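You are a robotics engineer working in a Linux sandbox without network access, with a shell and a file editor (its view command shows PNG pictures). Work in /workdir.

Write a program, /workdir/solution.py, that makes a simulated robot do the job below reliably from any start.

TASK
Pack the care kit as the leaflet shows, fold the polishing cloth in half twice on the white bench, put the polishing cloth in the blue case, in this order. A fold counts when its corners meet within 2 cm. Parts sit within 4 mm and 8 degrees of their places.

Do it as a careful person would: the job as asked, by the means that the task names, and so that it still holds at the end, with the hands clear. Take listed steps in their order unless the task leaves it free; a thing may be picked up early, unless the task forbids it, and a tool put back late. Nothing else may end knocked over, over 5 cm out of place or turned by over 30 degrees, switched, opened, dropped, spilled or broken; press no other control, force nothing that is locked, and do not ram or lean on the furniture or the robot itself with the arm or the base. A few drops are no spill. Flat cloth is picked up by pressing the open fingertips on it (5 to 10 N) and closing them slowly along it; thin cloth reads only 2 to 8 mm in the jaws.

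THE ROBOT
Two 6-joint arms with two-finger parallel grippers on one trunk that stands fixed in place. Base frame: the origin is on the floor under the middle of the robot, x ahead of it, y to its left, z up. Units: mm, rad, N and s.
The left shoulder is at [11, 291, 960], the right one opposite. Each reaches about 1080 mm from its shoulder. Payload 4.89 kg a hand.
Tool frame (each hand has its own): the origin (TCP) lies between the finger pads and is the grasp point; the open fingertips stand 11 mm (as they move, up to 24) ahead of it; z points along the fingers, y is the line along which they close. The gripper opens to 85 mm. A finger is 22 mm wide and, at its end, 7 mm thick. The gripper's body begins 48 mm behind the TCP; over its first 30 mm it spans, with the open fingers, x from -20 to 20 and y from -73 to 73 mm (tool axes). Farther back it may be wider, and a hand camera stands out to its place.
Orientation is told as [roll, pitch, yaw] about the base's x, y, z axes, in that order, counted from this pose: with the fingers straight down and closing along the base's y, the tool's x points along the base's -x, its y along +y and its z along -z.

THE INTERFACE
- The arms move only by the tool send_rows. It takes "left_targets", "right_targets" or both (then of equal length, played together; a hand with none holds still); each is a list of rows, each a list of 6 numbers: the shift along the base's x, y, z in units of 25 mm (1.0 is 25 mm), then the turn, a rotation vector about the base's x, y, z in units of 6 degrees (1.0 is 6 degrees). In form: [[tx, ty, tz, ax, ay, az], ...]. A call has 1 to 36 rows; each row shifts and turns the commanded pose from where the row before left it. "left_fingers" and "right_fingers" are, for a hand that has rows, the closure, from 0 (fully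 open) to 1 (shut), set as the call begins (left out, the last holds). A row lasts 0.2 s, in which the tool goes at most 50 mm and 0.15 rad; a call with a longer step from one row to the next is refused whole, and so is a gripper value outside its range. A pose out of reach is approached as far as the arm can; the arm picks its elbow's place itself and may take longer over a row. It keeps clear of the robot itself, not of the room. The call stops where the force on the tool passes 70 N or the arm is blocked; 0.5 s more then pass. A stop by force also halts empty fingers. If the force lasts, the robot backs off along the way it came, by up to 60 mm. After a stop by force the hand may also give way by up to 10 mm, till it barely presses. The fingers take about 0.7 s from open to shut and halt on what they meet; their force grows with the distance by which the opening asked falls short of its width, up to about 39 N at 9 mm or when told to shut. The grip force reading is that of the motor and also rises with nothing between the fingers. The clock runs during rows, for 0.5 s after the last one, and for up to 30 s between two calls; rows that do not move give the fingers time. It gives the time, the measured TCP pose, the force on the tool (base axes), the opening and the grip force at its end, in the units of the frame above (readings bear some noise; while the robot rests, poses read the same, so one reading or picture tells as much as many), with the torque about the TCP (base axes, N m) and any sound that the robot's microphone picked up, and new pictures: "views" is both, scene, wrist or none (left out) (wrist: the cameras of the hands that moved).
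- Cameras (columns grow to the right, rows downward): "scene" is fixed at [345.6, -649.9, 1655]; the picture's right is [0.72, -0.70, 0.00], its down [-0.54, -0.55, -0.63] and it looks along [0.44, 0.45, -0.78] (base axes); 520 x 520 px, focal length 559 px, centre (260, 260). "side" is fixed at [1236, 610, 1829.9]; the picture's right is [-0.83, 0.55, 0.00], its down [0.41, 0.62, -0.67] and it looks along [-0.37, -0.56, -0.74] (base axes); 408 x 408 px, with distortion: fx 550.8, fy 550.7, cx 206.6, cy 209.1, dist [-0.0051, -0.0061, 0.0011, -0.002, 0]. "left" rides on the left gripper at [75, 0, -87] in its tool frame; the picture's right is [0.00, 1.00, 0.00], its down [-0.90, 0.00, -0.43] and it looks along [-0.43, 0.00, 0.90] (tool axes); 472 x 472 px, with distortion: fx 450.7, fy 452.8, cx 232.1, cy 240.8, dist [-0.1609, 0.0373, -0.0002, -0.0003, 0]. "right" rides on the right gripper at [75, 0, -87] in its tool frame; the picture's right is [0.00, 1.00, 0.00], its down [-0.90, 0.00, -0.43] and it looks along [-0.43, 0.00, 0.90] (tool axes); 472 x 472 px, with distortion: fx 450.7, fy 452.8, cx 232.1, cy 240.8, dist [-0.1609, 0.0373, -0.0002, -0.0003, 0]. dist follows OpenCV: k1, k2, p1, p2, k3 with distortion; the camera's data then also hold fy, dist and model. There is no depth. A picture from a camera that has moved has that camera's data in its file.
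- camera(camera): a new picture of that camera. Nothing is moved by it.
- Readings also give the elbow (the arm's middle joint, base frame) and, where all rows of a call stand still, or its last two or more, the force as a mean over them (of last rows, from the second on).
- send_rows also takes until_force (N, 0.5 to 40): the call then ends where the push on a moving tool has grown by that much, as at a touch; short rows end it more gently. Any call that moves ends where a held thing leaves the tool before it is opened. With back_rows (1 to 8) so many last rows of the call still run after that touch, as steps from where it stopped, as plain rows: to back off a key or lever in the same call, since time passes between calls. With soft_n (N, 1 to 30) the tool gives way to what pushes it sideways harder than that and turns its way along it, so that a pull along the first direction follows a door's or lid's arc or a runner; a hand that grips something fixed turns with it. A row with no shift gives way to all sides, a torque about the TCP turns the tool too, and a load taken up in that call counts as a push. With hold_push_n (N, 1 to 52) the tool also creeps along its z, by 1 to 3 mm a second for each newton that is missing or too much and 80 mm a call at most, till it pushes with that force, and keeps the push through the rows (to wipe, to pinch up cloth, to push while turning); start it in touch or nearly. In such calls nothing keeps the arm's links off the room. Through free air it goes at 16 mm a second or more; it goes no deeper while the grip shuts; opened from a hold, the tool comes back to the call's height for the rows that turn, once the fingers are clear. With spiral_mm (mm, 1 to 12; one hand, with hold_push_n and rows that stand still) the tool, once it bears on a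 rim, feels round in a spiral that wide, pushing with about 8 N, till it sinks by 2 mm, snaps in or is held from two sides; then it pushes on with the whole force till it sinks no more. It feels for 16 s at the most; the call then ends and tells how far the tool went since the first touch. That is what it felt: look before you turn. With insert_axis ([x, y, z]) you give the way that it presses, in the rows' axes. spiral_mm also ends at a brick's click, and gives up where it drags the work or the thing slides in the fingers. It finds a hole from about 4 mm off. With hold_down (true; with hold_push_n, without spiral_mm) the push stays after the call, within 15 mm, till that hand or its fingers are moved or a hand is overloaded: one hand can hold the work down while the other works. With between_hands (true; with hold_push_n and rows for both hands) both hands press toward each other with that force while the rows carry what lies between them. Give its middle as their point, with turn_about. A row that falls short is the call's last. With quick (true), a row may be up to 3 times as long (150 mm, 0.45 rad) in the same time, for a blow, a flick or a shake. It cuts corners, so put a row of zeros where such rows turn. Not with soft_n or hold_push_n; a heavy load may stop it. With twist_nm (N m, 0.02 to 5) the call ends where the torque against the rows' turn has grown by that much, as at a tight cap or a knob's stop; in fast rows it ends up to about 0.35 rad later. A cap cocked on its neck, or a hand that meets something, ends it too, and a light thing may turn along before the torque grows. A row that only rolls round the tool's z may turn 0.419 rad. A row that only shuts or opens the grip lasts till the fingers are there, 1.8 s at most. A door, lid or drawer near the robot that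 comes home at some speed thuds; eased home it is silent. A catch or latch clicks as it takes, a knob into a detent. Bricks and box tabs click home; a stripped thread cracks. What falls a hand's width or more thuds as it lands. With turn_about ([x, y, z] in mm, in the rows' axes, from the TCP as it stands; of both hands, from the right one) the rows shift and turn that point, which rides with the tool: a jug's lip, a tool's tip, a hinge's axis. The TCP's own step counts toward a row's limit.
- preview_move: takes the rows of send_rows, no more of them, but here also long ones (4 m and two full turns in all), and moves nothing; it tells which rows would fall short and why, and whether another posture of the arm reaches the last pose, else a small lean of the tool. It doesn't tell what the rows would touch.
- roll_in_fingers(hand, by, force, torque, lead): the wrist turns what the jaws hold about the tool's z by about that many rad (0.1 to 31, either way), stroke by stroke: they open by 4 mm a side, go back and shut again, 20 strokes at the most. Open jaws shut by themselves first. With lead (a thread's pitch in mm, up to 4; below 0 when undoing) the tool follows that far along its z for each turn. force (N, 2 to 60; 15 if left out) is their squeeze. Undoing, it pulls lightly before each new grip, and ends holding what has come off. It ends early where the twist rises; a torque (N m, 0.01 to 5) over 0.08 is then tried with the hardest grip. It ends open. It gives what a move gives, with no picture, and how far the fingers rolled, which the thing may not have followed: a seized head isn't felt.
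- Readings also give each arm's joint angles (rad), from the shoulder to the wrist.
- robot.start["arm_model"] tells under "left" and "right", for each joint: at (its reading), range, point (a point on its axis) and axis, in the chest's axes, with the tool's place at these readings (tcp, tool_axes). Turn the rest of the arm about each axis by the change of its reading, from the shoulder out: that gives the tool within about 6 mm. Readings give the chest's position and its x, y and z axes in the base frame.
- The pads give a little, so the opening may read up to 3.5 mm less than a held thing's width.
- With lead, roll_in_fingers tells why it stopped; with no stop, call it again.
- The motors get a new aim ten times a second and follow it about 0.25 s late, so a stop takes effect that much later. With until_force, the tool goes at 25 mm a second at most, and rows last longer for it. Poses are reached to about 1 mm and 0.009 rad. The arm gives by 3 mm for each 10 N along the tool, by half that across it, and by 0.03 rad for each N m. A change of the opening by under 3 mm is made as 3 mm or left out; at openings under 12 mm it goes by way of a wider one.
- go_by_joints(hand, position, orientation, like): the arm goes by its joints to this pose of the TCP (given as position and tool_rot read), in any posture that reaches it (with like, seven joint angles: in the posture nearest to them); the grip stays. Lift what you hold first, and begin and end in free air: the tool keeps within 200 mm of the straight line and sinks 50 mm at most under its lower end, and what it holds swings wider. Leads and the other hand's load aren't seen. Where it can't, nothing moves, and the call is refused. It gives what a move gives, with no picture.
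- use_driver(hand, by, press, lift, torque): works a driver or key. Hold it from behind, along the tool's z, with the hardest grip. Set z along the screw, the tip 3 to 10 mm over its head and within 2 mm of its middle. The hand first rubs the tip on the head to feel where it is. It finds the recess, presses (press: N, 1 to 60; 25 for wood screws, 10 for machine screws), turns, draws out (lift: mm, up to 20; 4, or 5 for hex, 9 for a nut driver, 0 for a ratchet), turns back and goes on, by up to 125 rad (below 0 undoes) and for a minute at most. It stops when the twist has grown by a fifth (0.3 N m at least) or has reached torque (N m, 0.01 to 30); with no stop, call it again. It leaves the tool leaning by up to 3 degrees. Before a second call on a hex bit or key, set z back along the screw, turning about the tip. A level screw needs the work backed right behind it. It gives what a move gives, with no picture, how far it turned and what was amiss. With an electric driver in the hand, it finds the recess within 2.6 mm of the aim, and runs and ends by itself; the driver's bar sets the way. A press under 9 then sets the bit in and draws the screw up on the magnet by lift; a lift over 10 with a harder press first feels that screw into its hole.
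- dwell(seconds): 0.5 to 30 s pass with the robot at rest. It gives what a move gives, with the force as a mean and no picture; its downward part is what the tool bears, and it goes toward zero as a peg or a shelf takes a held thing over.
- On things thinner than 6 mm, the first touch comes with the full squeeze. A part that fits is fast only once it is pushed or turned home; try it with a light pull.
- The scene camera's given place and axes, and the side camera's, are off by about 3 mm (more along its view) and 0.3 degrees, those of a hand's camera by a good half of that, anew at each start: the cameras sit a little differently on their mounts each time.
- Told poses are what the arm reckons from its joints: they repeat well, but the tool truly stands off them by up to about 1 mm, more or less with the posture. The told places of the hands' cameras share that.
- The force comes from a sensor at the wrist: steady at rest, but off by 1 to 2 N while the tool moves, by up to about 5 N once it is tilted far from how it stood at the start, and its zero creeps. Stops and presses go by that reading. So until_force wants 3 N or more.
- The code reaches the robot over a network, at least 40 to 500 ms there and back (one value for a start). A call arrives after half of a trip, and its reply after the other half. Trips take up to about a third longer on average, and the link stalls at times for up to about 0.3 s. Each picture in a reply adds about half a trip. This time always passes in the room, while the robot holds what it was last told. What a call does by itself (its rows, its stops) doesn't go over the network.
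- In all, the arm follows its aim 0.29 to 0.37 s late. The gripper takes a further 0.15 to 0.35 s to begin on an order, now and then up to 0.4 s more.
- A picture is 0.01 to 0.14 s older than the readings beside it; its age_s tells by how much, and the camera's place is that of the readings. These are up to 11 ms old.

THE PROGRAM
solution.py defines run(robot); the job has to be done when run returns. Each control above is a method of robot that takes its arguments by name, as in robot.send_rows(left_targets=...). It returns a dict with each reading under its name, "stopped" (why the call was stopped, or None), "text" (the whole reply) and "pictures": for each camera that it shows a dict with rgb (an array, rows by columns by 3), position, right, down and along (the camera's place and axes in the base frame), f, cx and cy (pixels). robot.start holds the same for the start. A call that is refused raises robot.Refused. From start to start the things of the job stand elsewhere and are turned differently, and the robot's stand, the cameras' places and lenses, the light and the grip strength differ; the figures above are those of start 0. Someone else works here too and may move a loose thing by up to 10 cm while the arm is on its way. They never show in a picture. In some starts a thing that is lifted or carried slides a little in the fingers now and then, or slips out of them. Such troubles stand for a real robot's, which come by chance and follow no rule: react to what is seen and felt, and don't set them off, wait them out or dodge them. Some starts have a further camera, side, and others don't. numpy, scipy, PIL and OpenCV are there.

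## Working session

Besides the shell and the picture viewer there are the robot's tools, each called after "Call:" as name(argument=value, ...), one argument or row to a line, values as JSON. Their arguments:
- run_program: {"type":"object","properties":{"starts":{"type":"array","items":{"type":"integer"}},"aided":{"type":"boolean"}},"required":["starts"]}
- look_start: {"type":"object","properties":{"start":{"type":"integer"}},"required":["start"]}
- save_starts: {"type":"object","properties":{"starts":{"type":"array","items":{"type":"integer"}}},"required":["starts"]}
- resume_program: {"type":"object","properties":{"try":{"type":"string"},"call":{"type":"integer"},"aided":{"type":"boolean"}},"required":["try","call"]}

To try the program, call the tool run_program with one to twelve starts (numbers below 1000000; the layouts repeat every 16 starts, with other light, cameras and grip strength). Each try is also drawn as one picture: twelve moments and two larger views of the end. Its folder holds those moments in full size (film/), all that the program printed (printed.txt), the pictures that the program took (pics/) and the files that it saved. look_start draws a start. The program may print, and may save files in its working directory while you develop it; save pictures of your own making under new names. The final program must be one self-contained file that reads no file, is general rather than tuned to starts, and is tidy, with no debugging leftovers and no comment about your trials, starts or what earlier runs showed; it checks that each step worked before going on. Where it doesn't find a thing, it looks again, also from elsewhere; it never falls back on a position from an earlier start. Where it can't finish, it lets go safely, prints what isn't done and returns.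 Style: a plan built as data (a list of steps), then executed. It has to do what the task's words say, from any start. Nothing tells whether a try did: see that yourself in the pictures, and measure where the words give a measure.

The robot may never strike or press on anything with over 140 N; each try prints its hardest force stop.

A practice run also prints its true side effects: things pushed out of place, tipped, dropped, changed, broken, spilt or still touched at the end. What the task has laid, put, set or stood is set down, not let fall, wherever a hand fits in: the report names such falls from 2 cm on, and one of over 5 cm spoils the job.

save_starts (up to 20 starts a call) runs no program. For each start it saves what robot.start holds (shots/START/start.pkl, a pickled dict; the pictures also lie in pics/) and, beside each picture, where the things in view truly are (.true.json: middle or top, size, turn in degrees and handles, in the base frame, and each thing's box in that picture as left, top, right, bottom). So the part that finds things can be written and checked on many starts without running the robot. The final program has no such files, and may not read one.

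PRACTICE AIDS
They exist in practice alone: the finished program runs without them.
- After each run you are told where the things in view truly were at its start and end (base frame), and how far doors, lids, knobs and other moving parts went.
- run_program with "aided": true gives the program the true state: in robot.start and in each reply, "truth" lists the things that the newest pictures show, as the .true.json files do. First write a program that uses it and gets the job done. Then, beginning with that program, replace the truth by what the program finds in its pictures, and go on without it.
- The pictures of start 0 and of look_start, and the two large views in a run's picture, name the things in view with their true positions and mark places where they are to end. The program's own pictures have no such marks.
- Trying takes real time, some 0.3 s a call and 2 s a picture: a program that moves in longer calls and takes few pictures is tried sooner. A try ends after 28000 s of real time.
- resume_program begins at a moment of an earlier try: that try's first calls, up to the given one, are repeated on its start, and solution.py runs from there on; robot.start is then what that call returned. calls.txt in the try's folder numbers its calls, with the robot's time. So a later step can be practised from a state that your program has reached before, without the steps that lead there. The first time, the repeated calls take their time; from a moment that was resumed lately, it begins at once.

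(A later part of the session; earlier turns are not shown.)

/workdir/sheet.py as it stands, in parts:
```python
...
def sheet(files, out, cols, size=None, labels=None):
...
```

View /workdir/v/a.png

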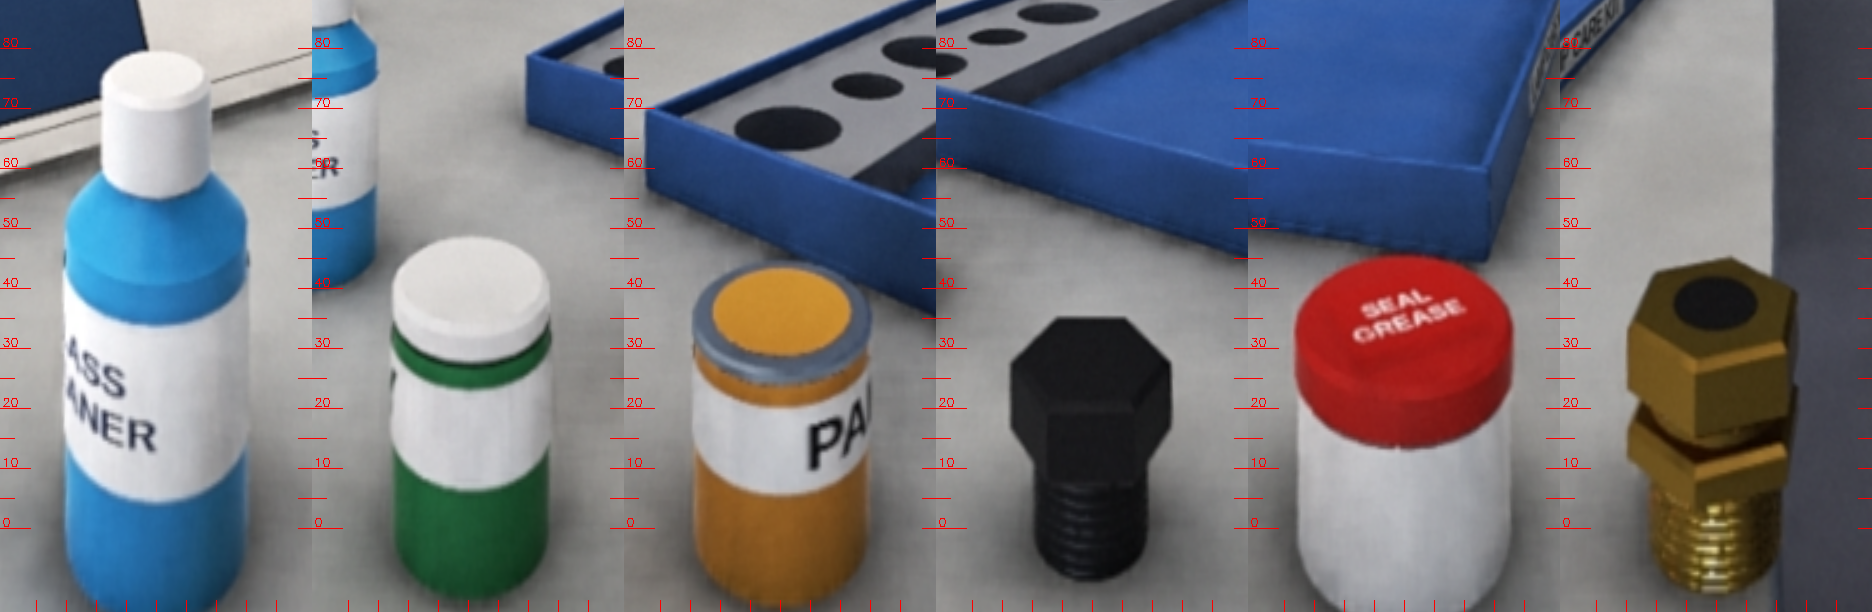

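View /workdir/v/b.png

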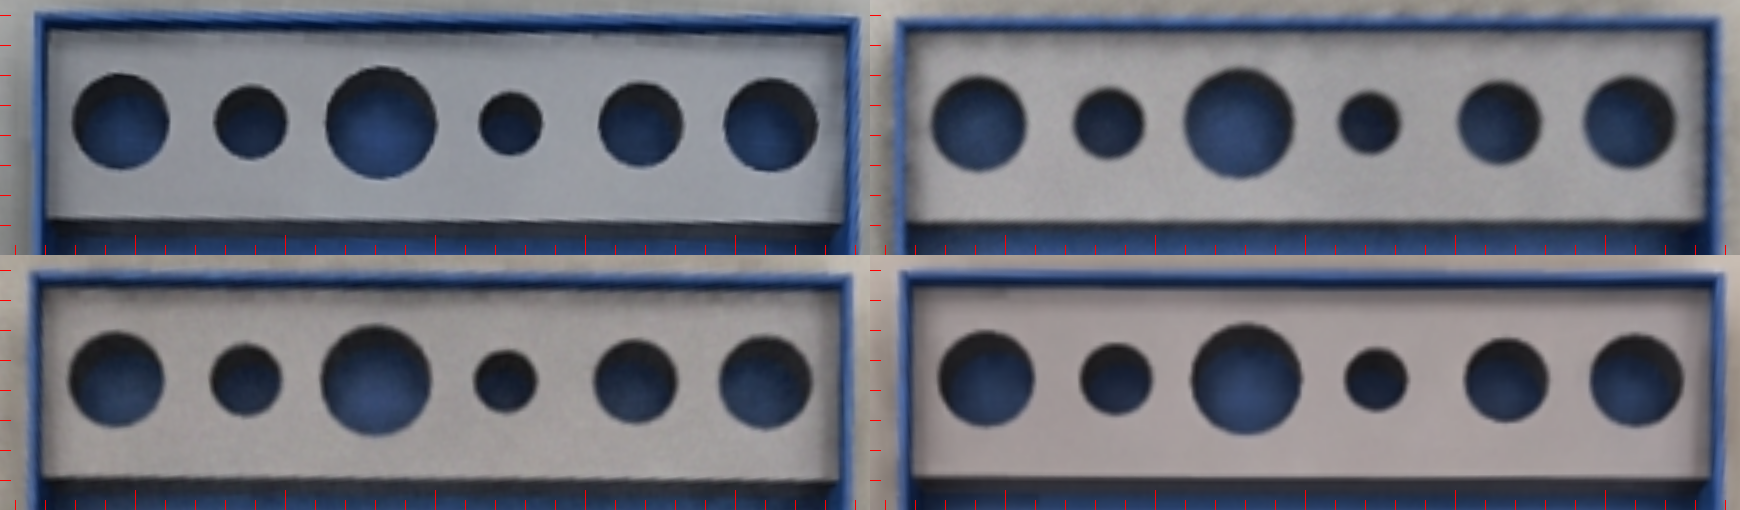

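```bash
cd /workdir && ls -la . src runs && cat src/a_base.py src/b_view.py src/dev.py mk.sh last.sh L.py sheet.py
```

```text
.:
total 112
drwxr-xr-x  8 agent agent  4096 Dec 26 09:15 .
drwxr-xr-x 22 root  root   4096 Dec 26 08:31 ..
-rw-r--r--  1 agent agent   176 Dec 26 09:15 L.py
-rw-r--r--  1 agent agent   986 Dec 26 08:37 e1.py
-rw-r--r--  1 agent agent   653 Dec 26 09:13 e10.py
-rw-r--r--  1 agent agent   861 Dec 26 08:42 e2.py
-rw-r--r--  1 agent agent  1226 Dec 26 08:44 e3.py
-rw-r--r--  1 agent agent  2039 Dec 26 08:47 e4.py
-rw-r--r--  1 agent agent  1095 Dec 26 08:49 e5.py
-rw-r--r--  1 agent agent   595 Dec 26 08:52 e6.py
-rw-r--r--  1 agent agent   541 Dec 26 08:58 e7.py
-rw-r--r--  1 agent agent  1099 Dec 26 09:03 e8.py
-rw-r--r--  1 agent agent  2029 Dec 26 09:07 e9.py
-rwxr-xr-x  1 agent agent    93 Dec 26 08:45 last.sh
-rw-r--r--  1 agent agent  1126 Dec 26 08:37 lib0.py
-rwxr-xr-x  1 agent agent    65 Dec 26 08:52 mk.sh
drwxr-xr-x  2 agent agent  4096 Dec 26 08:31 pics
drwxr-xr-x 28 agent agent  4096 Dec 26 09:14 runs
-rw-r--r--  1 agent agent   677 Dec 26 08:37 sheet.py
drwxr-xr-x 18 agent agent  4096 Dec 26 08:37 shots
-rw-r--r--  1 agent agent 15858 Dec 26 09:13 solution.py
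drwxr-xr-x  2 agent agent  4096 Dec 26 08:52 src
drwxr-xr-x  3 agent agent  4096 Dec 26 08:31 start0
-rw-r--r--  1 agent agent  1514 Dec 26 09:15 t1.py
drwxr-xr-x  2 agent agent  4096 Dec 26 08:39 v

runs:
total 112
drwxr-xr-x 28 agent agent 4096 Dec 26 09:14 .
drwxr-xr-x  8 agent agent 4096 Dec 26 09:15 ..
drwxr-xr-x  4 agent agent 4096 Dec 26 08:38 002_start0
drwxr-xr-x  4 agent agent 4096 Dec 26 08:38 002_start1
drwxr-xr-x  4 agent agent 4096 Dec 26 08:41 003_start16
drwxr-xr-x  4 agent agent 4096 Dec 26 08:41 003_start17
drwxr-xr-x  4 agent agent 4096 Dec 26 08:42 003_start18
drwxr-xr-x  4 agent agent 4096 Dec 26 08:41 003_start19
drwxr-xr-x  4 agent agent 4096 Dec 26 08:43 004_start20
drwxr-xr-x  4 agent agent 4096 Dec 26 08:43 004_start21
drwxr-xr-x  4 agent agent 4096 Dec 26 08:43 004_start22
drwxr-xr-x  4 agent agent 4096 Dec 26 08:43 004_start23
drwxr-xr-x  4 agent agent 4096 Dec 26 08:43 004_start24
drwxr-xr-x  4 agent agent 4096 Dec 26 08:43 004_start25
drwxr-xr-x  4 agent agent 4096 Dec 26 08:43 004_start26
drwxr-xr-x  4 agent agent 4096 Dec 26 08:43 004_start27
drwxr-xr-x  4 agent agent 4096 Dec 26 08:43 004_start28
drwxr-xr-x  4 agent agent 4096 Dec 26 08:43 004_start29
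drwxr-xr-x  4 agent agent 4096 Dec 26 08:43 004_start30
drwxr-xr-x  4 agent agent 4096 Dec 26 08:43 004_start31
drwxr-xr-x  4 agent agent 4096 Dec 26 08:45 005_start3
drwxr-xr-x  4 agent agent 4096 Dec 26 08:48 006_start4
drwxr-xr-x  4 agent agent 4096 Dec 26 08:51 007_start4
drwxr-xr-x  4 agent agent 4096 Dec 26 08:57 008_start3
drwxr-xr-x  4 agent agent 4096 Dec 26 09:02 009_start4
drwxr-xr-x  4 agent agent 4096 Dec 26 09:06 010_start4
drwxr-xr-x  4 agent agent 4096 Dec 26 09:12 011_start4
drwxr-xr-x  4 agent agent 4096 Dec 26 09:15 012_start3

src:
total 28
drwxr-xr-x 2 agent agent 4096 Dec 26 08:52 .
drwxr-xr-x 8 agent agent 4096 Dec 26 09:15 ..
-rw-r--r-- 1 agent agent 6503 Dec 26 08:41 a_base.py
-rw-r--r-- 1 agent agent 2626 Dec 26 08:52 b_view.py
-rw-r--r-- 1 agent agent 6076 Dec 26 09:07 dev.py
import math

import cv2
import numpy as np
from scipy import ndimage
from scipy.optimize import least_squares
from scipy.spatial.transform import Rotation

HANDS = ("left", "right")
UP = np.array([0.0, 0.0, 1.0])
TOOL_DOWN = np.diag([-1.0, 1.0, -1.0])
CAMERA_AT = np.array([75.0, 0.0, -87.0])
CAMERA_PITCH = math.atan2(0.43, 0.90)
MAX_OPENING = 85.0


class Trouble(Exception):
    """A step that could not be done."""


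# ---------------------------------------------------------------- geometry

def unit(v):
    return np.asarray(v, float) / np.linalg.norm(v)


def dist(a, b):
    return float(np.linalg.norm(np.asarray(a, float) - np.asarray(b, float)))


def heading(angle):
    return np.array([math.cos(angle), math.sin(angle)])


def bearing(v):
    return math.atan2(v[1], v[0])


def wrap(angle, period=2 * math.pi):
    return (angle + period / 2) % period - period / 2


def at(xy, z):
    return np.array([xy[0], xy[1], z], float)


def turn(vector):
    return Rotation.from_rotvec(vector).as_matrix()


def turn_between(a, b):
    return Rotation.from_matrix(b @ a.T).as_rotvec()


def tool(yaw=0.0, lean=0.0, towards=None):
    """Tool axes: fingers down, turned by yaw, their tips swung by lean towards a bearing."""
    towards = yaw if towards is None else towards
    return turn(lean * at(heading(towards - math.pi / 2), 0)) @ turn(yaw * UP) @ TOOL_DOWN


# ---------------------------------------------------------------- arms

class Reach:
    """Closed-form joint angles of one arm in its working posture (elbow up)."""

    def __init__(self, model, chest):
        points = np.array(model["point"], float)
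        self.mirror = np.diag([1.0, -np.sign(points[0, 1]), 1.0])
        self.base = self.mirror @ (points[0] + chest)
        axis = np.array(model["axis"][1], float)
        flat = lambda v: np.linalg.norm(v - (v @ axis) * axis)
        self.upper = flat(points[3] - points[1])
        self.fore = flat(points[4] - points[3])
        self.offset = abs((points[5] - points[0]) @ axis)
        along = np.array(model["axis"][6], float)
        link = points[6] - points[5]
        self.wrist = np.linalg.norm(link - (link @ along) * along)
        self.hand = abs((np.array(model["tcp"]) - points[5]) @ along)
        self.roll_limit = model["range"][6][1]

    def joints(self, p, axes):
        """Spare reach in mm, wrist bend and wrist roll at a pose."""
        x, z = self.mirror @ axes[:, 0], self.mirror @ axes[:, 2]
        w = self.mirror @ p - self.hand * z - self.base
        radius = math.hypot(w[0], w[1])
        if radius < 2 * self.offset:
            return -1e3, 0.0, 0.0
        swing = bearing(w) - math.asin(self.offset / radius)
        side = at(heading(swing + math.pi / 2), 0)
        link = unit(np.cross(z, side))
        span = np.linalg.norm(w - self.offset * side - self.wrist * link)
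        spare = min(self.upper + self.fore - span, span - 200.0)
        roll = math.atan2(np.cross(link, -x) @ z, link @ -x)
        return spare, math.asin(np.clip(side @ z, -1, 1)), roll

    def slack(self, p, axes):
        """Above zero where the pose is reached with room to spare (about mm)."""
        spare, bend, roll = self.joints(np.asarray(p, float), axes)
        return min(spare - 6.0, 300 * (1.15 - abs(bend)), 300 * (self.roll_limit - 0.08 - abs(roll)))


class Rig:
    """The robot, with the poses that its hands were last sent to."""

    def __init__(self, robot):
        self.robot = robot
        self.reply = robot.start
        chest = np.array(robot.start["chest position"], float)
        self.reach = {h: Reach(robot.start["arm_model"][h], chest) for h in HANDS}
        self.aim = {h: self.pose(h) for h in HANDS}

    def pose(self, hand):
        rpy = self.reply[hand + "_tool_rot"]
        return (np.array(self.reply[hand + "_position"], float),
                Rotation.from_euler("xyz", rpy).as_matrix() @ TOOL_DOWN)

    def opening(self, hand):
        return float(self.reply[hand + "_gripper_width"])

    def force(self, hand):
        return np.array(self.reply[hand + "_force"], float)

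    def send(self, paths, openings=None, **options):
        """Plays poses, one a row, for one or both hands. Tells whether all were reached."""
        count = max(len(path) for path in paths.values())
        paths = {h: list(path) + [path[-1]] * (count - len(path)) for h, path in paths.items()}
        for first in range(0, count, 36):
            call = dict(options)
            for hand, path in paths.items():
                rows = []
                for p, axes in path[first:first + 36]:
                    was, was_axes = self.aim[hand]
                    rows.append([float(v) for v in (*((p - was) / 25), *(np.degrees(turn_between(was_axes, axes)) / 6))])
                    self.aim[hand] = (np.array(p, float), axes)
                call[hand + "_targets"] = rows
                if openings and hand in openings and first == 0:
                    call[hand + "_fingers"] = float(np.clip(1 - openings[hand] / MAX_OPENING, 0, 1))
            self.reply = self.robot.send_rows(**call)
            astray = any(dist(self.pose(h)[0], self.aim[h][0]) > 8 for h in paths)
            if self.reply["stopped"] or astray or "hold_push_n" in options:
                for hand in paths:
                    self.aim[hand] = self.pose(hand)
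                if self.reply["stopped"] or "hold_push_n" not in options:
                    return False
        return True

    def line(self, hand, poses, step=45.0, swing=0.14, start=None):
        """Poses, one a row, along straight lines through the given ones."""
        path = []
        was, was_axes = start or self.aim[hand]
        for p, axes in poses:
            p = np.asarray(p, float)
            axes = was_axes if axes is None else axes
            vector = turn_between(was_axes, axes)
            count = max(1, math.ceil(dist(p, was) / step), math.ceil(np.linalg.norm(vector) / swing))
            path += [(was + (p - was) * k / count, turn(vector * k / count) @ was_axes) for k in range(1, count + 1)]
            was, was_axes = p, axes
        return path

    def move(self, hand, p, axes=None, step=45.0, opening=None, **options):
        openings = None if opening is None else {hand: opening}
        return self.send({hand: self.line(hand, [(p, axes)], step)}, openings, **options)

    def stay(self, hands, rows=1, openings=None, **options):
        return self.send({h: [self.aim[h]] * rows for h in hands}, openings, **options)


# ---------------------------------------------------------------- pictures

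class View:
    """One picture with its camera; mount is a small correction (shift, turn) in the camera's axes."""

    def __init__(self, picture, mount=np.zeros(6)):
        self.picture = picture
        self.rgb = np.asarray(picture["rgb"], np.float32)
        u, _, vt = np.linalg.svd(np.array([picture[k] for k in ("right", "down", "along")], float).T)
        self.position = np.array(picture["position"], float) + u @ vt @ mount[:3]
        self.axes = u @ vt @ turn(mount[3:])
        self.focal = np.array([picture["f"], picture.get("fy", picture["f"])], float)
        self.centre = np.array([picture["cx"], picture["cy"]], float) - 0.5
        self.lens = np.array(picture.get("dist", [0.0] * 5), float)

    def project(self, points):
        """Pixels of base-frame points; far outside the picture for those that can't be seen."""
        local = (np.asarray(points, float) - self.position) @ self.axes
        depth = np.maximum(local[..., 2], 1e-3)
        x, y = np.clip(local[..., 0] / depth, -1.2, 1.2), np.clip(local[..., 1] / depth, -1.2, 1.2)
        k1, k2, p1, p2, k3 = self.lens
        r2 = x * x + y * y
        radial = 1 + r2 * (k1 + r2 * (k2 + r2 * k3))
        bent = np.stack([x * radial + 2 * p1 * x * y + p2 * (r2 + 2 * x * x),
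                         y * radial + p1 * (r2 + 2 * y * y) + 2 * p2 * x * y], -1)
        return np.where(local[..., 2:] > 1, bent * self.focal + self.centre, -1e3)

    def locate(self, pixels, z):
        """Where the rays through pixels meet the level z."""
        matrix = np.array([[self.focal[0], 0, self.centre[0]], [0, self.focal[1], self.centre[1]], [0, 0, 1]])
        flat = cv2.undistortPointsIter(np.asarray(pixels, float).reshape(-1, 1, 2), matrix, self.lens, None, None,
                                       (cv2.TERM_CRITERIA_COUNT, 20, 0)).reshape(-1, 2)
        rays = np.c_[flat, np.ones(len(flat))] @ self.axes.T
        return self.position[:2] + rays[:, :2] * ((z - self.position[2]) / rays[:, 2])[:, None]

    def sample(self, image, points, outside=0.0):
        """Values of an image of this view at a 2-D array of base-frame points."""
        pixels = self.project(points).astype(np.float32)
        return cv2.remap(np.asarray(image, np.float32), pixels[..., 0], pixels[..., 1], cv2.INTER_LINEAR,
                         borderMode=cv2.BORDER_CONSTANT, borderValue=[outside] * 3)


def orange(rgb):
    """How much a colour is that of the cloth: near 0 for grey, about 0.5 for the cloth."""
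    return (rgb[..., 0] - rgb[..., 2]) / (rgb.sum(-1) + 30)
import pickle, json
def truth(reply):
    return {t['name']: t for t in reply.get('truth', [])}
def show(rig, tag='', hands=HANDS):
    r = rig.reply
    print(tag, 't=%.1f' % r['time_s'], r['stopped'] or '', *[f"{h[0]}: p{r[h+'_position']} err{np.round(rig.pose(h)[0]-rig.aim[h][0],1).tolist()} rerr{np.round(turn_between(rig.aim[h][1],rig.pose(h)[1]),3).tolist()} F{r[h+'_force']} w{r[h+'_gripper_width']} g{r[h+'_gripper_force']}" for h in hands])
def look_pose(target, d, yaw=0.0, lean=-0.3):
    R = tool(yaw, lean)
    look = R @ np.array([-0.43, 0, 0.9])
    return np.asarray(target, float) - unit(look) * d - R @ CAMERA_AT, R
SHOTS = []
def snap(rig, cam, tag=''):
    r = rig.robot.camera(camera=cam)
    im = r['pictures'][cam]['rgb']
    if cam in HANDS: im = im[::-1, ::-1]
    im = cv2.resize(np.ascontiguousarray(im), (472, 472))
    cv2.putText(im, tag, (5, 465), 0, 0.6, (255, 255, 0), 2)
    SHOTS.append(im)
    return r
def dump(cols=4, name='sheet.png'):
    ims = SHOTS + [SHOTS[0] * 0] * (-len(SHOTS) % cols)
    cv2.imwrite(name, np.vstack([np.hstack(ims[i:i + cols]) for i in range(0, len(ims), cols)])[:, :, ::-1])
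def corners(r):
    c = truth(r).get('polishing cloth')
    return None if c is None else np.array(c['own_corners'])
ARM_MODEL = {'left': {'at': [0.36495, 0.47368, 0.0, 1.31144, 1.7853, 1.5708, 0.3646], 'range': [[-2.96706, 2.96706], [-1.65806, 1.95477], [0.0, 0.0], [0.03491, 2.86234], [-1.15192, 4.76475], [-2.96706, 2.96706], [-3.05433, 3.05433]], 'point': [[60.0, 420.0, 0.0], [10.7, 291.1, 0.0], [10.7, 291.1, 0.0], [238.6, 344.3, 378.2], [596.4, 207.5, 294.8], [551.1, 88.9, 294.8], [644.5, 53.2, 194.9]], 'axis': [[0.0, 0.0, -1.0], [0.3569, 0.9341, 0.0], [0.0, 0.0, 0.0], [0.3569, 0.9341, 0.0], [-0.3569, -0.9341, 0.0], [0.9341, -0.3569, 0.0001], [-0.0001, 0.0, 1.0]], 'slides': [False, False, False, False, False, False, False], 'tcp': [644.5, 53.2, 52.8], 'tool_axes': [[-1.0, 0.0004, -0.0001], [0.0004, 1.0, 0.0], [0.0001, 0.0, -1.0]]}, 'right': {'at': [-0.33249, -0.18797, 0.0, 2.15967, 1.97135, 1.57132, -0.33301], 'range': [[-2.96706, 2.96706], [-1.65806, 1.95477], [0.0, 0.0], [0.03491, 2.86234], [-1.15192, 4.76475], [-2.96706, 2.96706], [-3.05433, 3.05433]], 'point': [[60.0, -420.0, 0.0], [105.1, -289.6, 0.0], [105.1, -289.6, 0.0], [-12.8, -387.5, 417.5], [328.4, -505.3, 264.6], [369.8, -385.2, 264.6], [464.3, -417.9, 164.5]], 'axis': [[0.0, 0.0, 1.0], [0.3265, 0.9452, 0.0], [0.0, 0.0, 0.0], [0.3265, 0.9452, 0.0], [-0.3265, -0.9452, 0.0], [-0.9452, 0.3265, 0.0003], [-0.0004, -0.0005, -1.0]], 'slides': [False, False, False, False, False, False, False], 'tcp': [464.3, -418.0, 22.5], 'tool_axes': [[-1.0, -0.0004, 0.0004], [-0.0004, 1.0, -0.0005], [-0.0004, -0.0005, -1.0]]}}

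def resumed(robot):
    if 'arm_model' not in robot.start: robot.start['arm_model'] = ARM_MODEL
    if 'chest position' not in robot.start:
        keep = dict(robot.start); robot.start.update(robot.dwell(seconds=0.5))
    return Rig(robot)
def both(rig, P, Rs=None, step=45, **kw):
    paths = {h: rig.line(h, [(P[h], None if Rs is None else Rs[h])], step) for h in P}
    n = max(len(v) for v in paths.values())
    out = {}
    for h in P:
        p0, R0 = rig.aim[h]; R1 = R0 if Rs is None else Rs[h]; v = turn_between(R0, R1)
        out[h] = [(p0 + (P[h]-p0)*k/n, turn(v*k/n) @ R0) for k in range(1, n+1)]
    return rig.send(out, **kw)
def pinch2(rig, XY, Rs, w, F=7):
    hs = list(XY)
    both(rig, {h: at(XY[h], 900) for h in hs}, Rs, openings={h: w for h in hs})
    both(rig, {h: at(XY[h], 768) for h in hs}, Rs)
    rig.stay(hs, 5, hold_push_n=F); show(rig, 'push', hs)
    rig.stay(hs, 6, {h: 0 for h in hs}, hold_push_n=F); show(rig, 'shut', hs)
def edge_along(rig, h, xy, out):
    v = View(rig.robot.camera(camera=h)['pictures'][h])
    s = np.arange(-30, 30, 0.25)
    P = np.array([[at(xy + out * k, 741) for k in s]])
    o = v.sample(orange(v.rgb), P)[0]
    return xy + out * s[np.nonzero(o > 0.28)[0].max()]
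def crop(rig, h, tag):
    r = rig.robot.camera(camera=h)
    im = cv2.resize(np.ascontiguousarray(r['pictures'][h]['rgb'][::-1, ::-1][120:330, 135:345]), (315, 315), interpolation=cv2.INTER_CUBIC)
    cv2.putText(im, tag, (5, 308), 0, 0.5, (0, 0, 255), 2); SHOTS.append(im)
    return r
def trial(rig, h, xy, out, w, gap, tilt, F, steps=(0,), yaw0=0.0, keep=False):
    yaw = bearing(out) + np.pi / 2; yaw = yaw0 + wrap(yaw - yaw0, np.pi)
    R = tool(yaw)
    rig.move(h, at(xy, 810), R, opening=w)
    e = edge_along(rig, h, xy, out)
    R = tool(yaw, -tilt, bearing(out))
    tip = at(e + out * (gap - w / 2), 742.5 + abs(np.sin(tilt)) * (w / 2 + 7))
    rig.move(h, tip - 23.3 * R[:, 2], R)
    rig.stay([h], 4, hold_push_n=F); z = rig.pose(h)[0][2]
    for s in steps: rig.stay([h], 5 if s == 0 else 2, {h: s}, hold_push_n=F)
    p = rig.pose(h)[0]
    rig.move(h, p + at(-out * 4, 22), step=10)
    tag = f'w{w} g{gap} t{tilt} F{F} n{len(steps)}: {rig.opening(h)}'
    print(tag, z, p[2]); r = crop(rig, h, tag)
    if keep: return r
    rig.move(h, p + at(-out * 4, 4), step=10); rig.stay([h], 3, {h: 30}); rig.move(h, p + at(-out * 4, 25))
    return crop(rig, h, '')
def P(tag, r):
    c = corners(r); print(tag, None if c is None else c.astype(int).tolist()); return c
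def gather(rig, XY, Rs, w, F=7):
    hs = list(XY)
    both(rig, {h: at(XY[h], 860) for h in hs}, Rs, openings={h: w for h in hs})
    both(rig, {h: at(XY[h], 765) for h in hs}, Rs)
    rig.stay(hs, 3, hold_push_n=F); show(rig, 'push', hs)
    rig.stay(hs, 5, {h: 0 for h in hs}, hold_push_n=F); show(rig, 'shut', hs)
def cloth_corner(rig, h, guess, d):
    v = View(rig.robot.camera(camera=h)['pictures'][h])
    n = np.array([-d[1], d[0]])
    a, b = np.meshgrid(np.arange(-35, 35, .5), np.arange(-35, 35, .5))
    Pn = guess + a[..., None]*d + b[..., None]*n
    o = v.sample(orange(v.rgb), np.dstack([Pn, np.full(a.shape, 742.)])) > 0.28
    e1, e2 = (a + b)[o], (a - b)[o]
    near = a[o] < a[o].min() + 25
    e1, e2 = np.percentile(e1[near], 1), np.percentile(e2[near], 1)
    return guess + d*(e1+e2)/2 + n*(e1-e2)/2
#!/bin/bash
cat src/[a-c]_*.py src/dev.py $1 > solution.py; date
#!/bin/bash
d=$(ls -d runs/*_start${1:-*} | tail -1); cp $d/${2:-sheet.png} v/a.png; echo $d
import glob as _g
for _f in sorted(_g.glob('/workdir/src/[a-z]_*.py')): exec(compile(open(_f).read(), _f, 'exec'))
import pickle, glob, json, sys, time
from sheet import sheet
import sys
from PIL import Image, ImageDraw
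def sheet(files, out, cols, size=None, labels=None):
    ims=[Image.open(f).convert('RGB') if isinstance(f,str) else Image.fromarray(f) for f in files]
    if size: ims=[i.resize((size,int(size*i.height/i.width)),Image.LANCZOS) for i in ims]
    w=max(i.width for i in ims);h=max(i.height for i in ims)
    S=Image.new('RGB',(w*cols,h*((len(ims)+cols-1)//cols)))
    for k,i in enumerate(ims):
        if labels: ImageDraw.Draw(i).text((3,3),str(labels[k]),fill=(255,255,0))
        S.paste(i,((k%cols)*w,(k//cols)*h))
    S.save(out)
if __name__=='__main__':
    sheet(sys.argv[3:],sys.argv[1],int(sys.argv[2]),labels=sys.argv[3:])
```

```bash
cd /workdir && cat e8.py e9.py e10.py; nproc; free -g
```

```text
def run(robot):
    rig = Rig(robot); C = corners(robot.start)[:, :2]
    u = unit(C[2]-C[1]+C[3]-C[0]); v = np.array([-u[1], u[0]]); a = bearing(u)
    m = 10
    XY = {'left': C[0] + m*unit(u-v), 'right': C[1] + m*unit(u+v)}
    Rs = {'left': tool(a-np.pi/4), 'right': tool(a+np.pi/4)}
    gather(rig, XY, Rs, 50)
    snap(rig, 'left', 'shut'); P('shut', snap(rig, 'right'))
    W = dist(XY['left'], XY['right'])/2
    Rs = {'left': tool(-np.pi/4), 'right': tool(np.pi/4)}
    def go(x, z, step=20): both(rig, {'left': np.array([x, 100+W, 765+z]), 'right': np.array([x, 100-W, 765+z])}, Rs, step)
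    go(620, 200); snap(rig, 'left', 'up'); go(620, 360); show(rig)
    P('hang', snap(rig, 'scene'))
    go(660, 325); go(820, 200); 
    P('laid', snap(rig, 'scene'))
    go(770, 150);  C = P('back', snap(rig, 'scene'))
    x0 = C[2:, 0].mean() + 7
    go(x0+70, 80); snap(rig, 'left'); go(x0, 8, 12); snap(rig, 'left');  P('down', snap(rig, 'right'))
    rig.stay(HANDS, 4, {h: 40 for h in HANDS}); go(x0, 110, 25)
    snap(rig, 'left'); snap(rig, 'right'); P('end', snap(rig, 'scene'))
    dump()
def run(robot):
    rig = resumed(robot)
    both(rig, {'left': np.array([650, 200, 950]), 'right': np.array([750, -400, 950])}, {'left': tool(0), 'right': tool(1.5)})
    d = heading(np.pi/4); m = 10
    rig.move('left', [680, -60, 860], tool(np.pi/4), opening=56)
    O = cloth_corner(rig, 'left', np.array([675, -67.]), d); print(O)
    gather(rig, {'left': O + m*d}, {'left': tool(np.pi/4)}, 54)
    RL = tool(np.pi/4, 0.55, -0.3)
    rig.move('left', at(O + m*d, 752) - 24*RL[:, 2], RL, step=10); show(rig); snap(rig, 'left')
    d = heading(3*np.pi/4)
    rig.move('right', [840, -65, 860], tool(3*np.pi/4), opening=56); show(rig)
    F = cloth_corner(rig, 'right', np.array([845, -68.]), d); print(F)
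    snap(rig, 'right')
    gather(rig, {'right': F + m*d}, {'right': tool(3*np.pi/4)}, 54)
    P('held', snap(rig, 'scene'))
    A, B = O + m*heading(np.pi/4), F + m*d
    W = dist(A, B)/2; c0 = (A+B)/2; a0 = bearing(A-B)
    def go(c, a, z, lean=0.0, step=20):
        r = wrap(a - np.pi/2)
        both(rig, {'left': at(c + W*heading(a), 765+z), 'right': at(c - W*heading(a), 765+z)},
             {'left': tool(r - np.pi/4, lean, -0.3), 'right': tool(r + np.pi/4)}, step)
    go(c0+[0,30], a0, 150, 0.55); P('up', snap(rig, 'scene'))
    go(c0+[0,80], a0, 340, 0.55)
    for k in (1, 2, 3): go(c0+[-45*k,80], a0 - k*np.pi/6, 340, 0.55*(1-k/3))
    show(rig); P('hang', snap(rig, 'scene'))
    y = c0[1]+80; a = np.pi/2
    go(np.array([660, y]), a, 315); go(np.array([820, y]), a, 200)
    P('laid', snap(rig, 'scene'))
    go(np.array([770, y]), a, 150);  C = P('back', snap(rig, 'scene'))
    x0 = C[[0, 3], 0].mean() + 7; y = C[[0,3],1].mean() - W - 7
    go(np.array([x0+70, y]), a, 80); snap(rig, 'left'); snap(rig, 'right'); go(np.array([x0, y]), a, 12, step=12);  P('down', snap(rig, 'right'))
    rig.stay(HANDS, 4, {h: 16 for h in HANDS}); go(np.array([x0, y]), a, 110, step=25)
    rig.stay(HANDS, 3, {h: 60 for h in HANDS})
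    snap(rig, 'left'); snap(rig, 'right'); P('end', snap(rig, 'scene'))
    dump()
def run(robot):
    rig = Rig(robot); T = truth(robot.start); out = []
    rig.move('right', [450, -450, 1050], tool(0))
    h = 'left'
    for n, yaw in [('glass cleaner bottle', -0.5), ('drying capsule', -1.0), ('touch-up paint pot', -1.0), ('stopping plug', -1.1), ('grease tub', -1.4), ('brass gland', -1.5)]:
        c = np.array(T[n]['centre'])
        R = tool(yaw, 0.62)
        look = R @ np.array([-0.30, 0, 0.95])
        p = c - unit(look) * 185 - R @ CAMERA_AT
        rig.move(h, p + [0, 0, 30], R); rig.move(h, p, R)
        r = robot.camera(camera=h); out.append((n, r['pictures'][h], T[n]))
    pickle.dump(out, open('data.pkl', 'wb'))
2
               total        used        free      shared  buff/cache   available
Mem:               3           0           3           0           0           3
Swap:              0           0           0
```

View /workdir/start0/pics/000_scene.png

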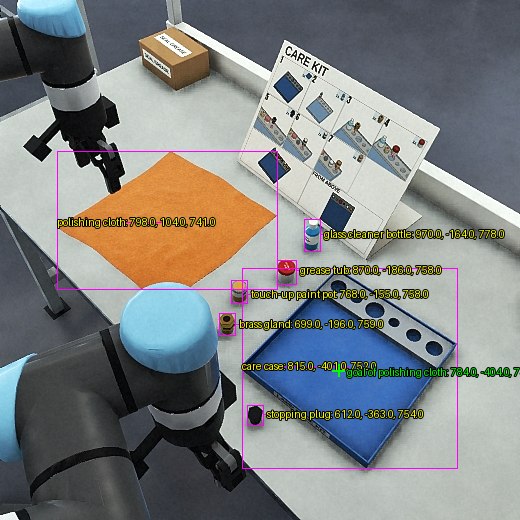

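```bash
cd /workdir && cat t1.py; ls v; python3 -c "
from L import *
for s in range(20,32):
    d,T=pickle.load(open(f'runs/004_start{s}/data.pkl','rb'))
    print(s%16,[(x[0],x[1]) for x in d] if s==20 else '')
    if s==20:
        for k,v in T.items(): print(k,v)
"; cat e2.py
```

```text
from L import *
out = pickle.load(open(sorted(glob.glob('runs/*_start3/data.pkl'))[-1],'rb'))
ims=[]
for n,pic,t in out:
    v=View(pic); c=np.array(t['centre']); c[2]=740
    d=unit((c-v.position)[:2]); s=at([d[1],-d[0]],0)
    a,b=np.meshgrid(np.arange(-26,26,1/6),np.arange(88,-14,-1/6))
    im=v.sample(v.rgb,c+a[...,None]*s+b[...,None]*UP).astype(np.uint8)
    for z in range(0,85,5):
        y=int((88-z)*6); cv2.line(im,(0,y),(14 if z%10 else 30,y),(255,0,0),1)
        if z%10==0: cv2.putText(im,str(z),(2,y-2),0,.4,(255,0,0))
        cv2.line(im,(298,y),(312,y),(255,0,0),1)
    for x in range(-20,21,5): cv2.line(im,(int((x+26)*6),600),(int((x+26)*6),612),(255,0,0),1)
    e=v.position-c; print(n,t['yaw'],'elev',np.degrees(np.arctan2(e[2],np.hypot(*e[:2]))), np.degrees(bearing(d)))
    ims.append(im)
sheet(ims,'v/a.png',6)
ims=[]
for s in (16,17,19,27):
    out,T=pickle.load(open(glob.glob(f'runs/*_start{s}/data.pkl')[0],'rb'))
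    v=View(out[2][2]); t=T['care case']; c=np.array(t['centre'][:2]); ex=heading(np.radians(t['yaw'])); ey=np.array([-ex[1],ex[0]])
    a,b=np.meshgrid(np.arange(-145,145,1/3),np.arange(155,70,-1/3))
    Pn=c+a[...,None]*ex+b[...,None]*ey
    im=v.sample(v.rgb,np.dstack([Pn,np.full(a.shape,758.)])).astype(np.uint8)
    for x in range(-140,141,10): cv2.line(im,(int((x+145)*3),245 if x%50 else 235),(int((x+145)*3),255),(255,0,0),1)
    for y in range(80,151,10): cv2.line(im,(0,int((155-y)*3)),(10,int((155-y)*3)),(255,0,0),1)
    ims.append(im)
sheet(ims,'v/b.png',2)
a.png
b.png
c.png
l0.png
l1.png
4 [('leaflet', 'left'), ('cloth', 'left'), ('case', 'right'), ('parts', 'right'), ('parts', 'right')]
care case {'name': 'care case', 'centre': [771.0, -457.0, 752.0], 'size': [270.0, 290.0, 24.0], 'yaw': -157.0, 'tilt': 0, 'foot_top_z': [740.0, 764.0]}
glass cleaner bottle {'name': 'glass cleaner bottle', 'centre': [796.0, -159.0, 778.0], 'size': [30.0, 30.0, 76.0], 'yaw': 46.0, 'tilt': 0, 'foot_top_z': [740.0, 816.0]}
brass gland {'name': 'brass gland', 'centre': [953.0, -210.0, 759.0], 'size': [26.0, 30.0, 38.0], 'yaw': -60.0, 'tilt': 0, 'foot_top_z': [740.0, 778.0]}
grease tub {'name': 'grease tub', 'centre': [892.0, -194.0, 758.0], 'size': [36.0, 36.0, 36.0], 'yaw': -55.0, 'tilt': 0, 'foot_top_z': [740.0, 776.0]}
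stopping plug {'name': 'stopping plug', 'centre': [663.0, -172.0, 754.0], 'size': [23.0, 27.0, 29.0], 'yaw': -176.0, 'tilt': 0, 'foot_top_z': [740.0, 769.0]}
drying capsule {'name': 'drying capsule', 'centre': [667.0, -226.0, 761.0], 'size': [26.0, 26.0, 42.0], 'yaw': 141.0, 'tilt': 0, 'foot_top_z': [740.0, 782.0]}
touch-up paint pot {'name': 'touch-up paint pot', 'centre': [809.0, -236.0, 758.0], 'size': [30.0, 30.0, 36.0], 'yaw': 78.0, 'tilt': 0, 'foot_top_z': [740.0, 776.0]}
polishing cloth {'name': 'polishing cloth', 'centre': [768.0, 102.0, 741.0], 'corners': [[957.0, -44.0, 741.0], [908.0, 296.0, 741.0], [569.0, 254.0, 741.0], [618.0, -86.0, 741.0]], 'top_z': 743.0, 'own_corners': [[569.0, 254.0, 741.0], [618.0, -86.0, 741.0], [957.0, -44.0, 741.0], [908.0, 296.0, 741.0]], 'lies_open': 1.0}
white bench {'name': 'white bench', 'top': [907.0, -50.0, 740.0], 'size': [1490.0, 704.0], 'yaw': -90.0}
blue case {'name': 'blue case', 'top': [759.0, -429.0, 744.0], 'size': [262.0, 220.0], 'yaw': -157.0}
leaflet {'name': 'leaflet', 'centre': [1119.0, -175.0, 873.0], 'size': [420.0, 193.0, 265.0], 'yaw': -92.0, 'tilt': 0, 'foot_top_z': [740.0, 1005.0]}
5 
6 
7 
8 
9 
10 
11 
12 
13 
14 
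15 
def run(robot):
    rig = Rig(robot); T = truth(robot.start); out = []
    def snap(h, tag):
        r = robot.camera(camera=h); T.update(truth(r))
        out.append((tag, h, r['pictures'][h], rig.pose(h)))
    bx, by, _ = T['white bench']['top']
    rig.move('left', [bx-170, by-30, 1060], tool(0, 0.6)); snap('left', 'leaflet')
    cl = T['polishing cloth']['centre']
    p, R = look_pose([cl[0], cl[1], 740], 520, 0, -0.2)
    rig.move('left', p, R); snap('left', 'cloth')
    rig.move('left', [450, 450, 1050], tool())
    C = T['care case']['centre']
    for tag, tg, d, yaw, lean in [('case', C[:2], 480, 0, -0.2), ('parts', [bx-230, by-130], 420, 0, -0.2), ('parts', [bx-30, by-130], 420, 0, -0.1)]:
        p, R = look_pose([*tg, 740], d, yaw, lean)
        rig.move('right', p, R); snap('right', tag)
    pickle.dump((out, T), open('data.pkl', 'wb'))
```

View /workdir/v/a.png

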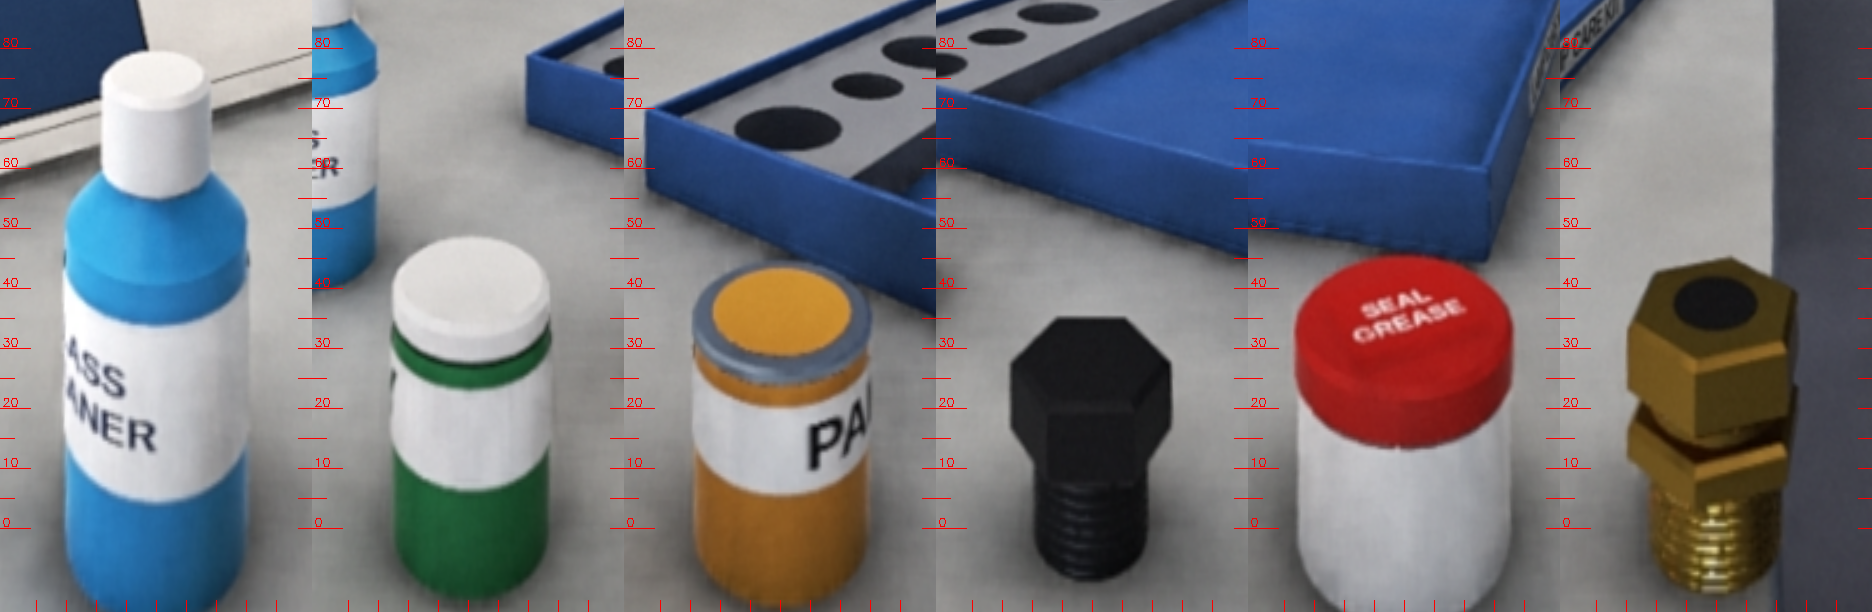

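```bash
cd /workdir && python3 -c "
from L import *
ims=[]
for s in range(20,32):
    d,T=pickle.load(open(f'runs/004_start{s}/data.pkl','rb'))
    ims.append(np.ascontiguousarray(d[3][2]['rgb'][::-1,::-1]))
sheet(ims,'v/c.png',4)
ims=[]
for s in range(16):
    st=pickle.load(open(f'shots/{s}/start.pkl','rb'))
    ims.append(st['pictures']['scene']['rgb'])
sheet(ims,'v/d.png',4,480)
"
```

```text
(no output)
```

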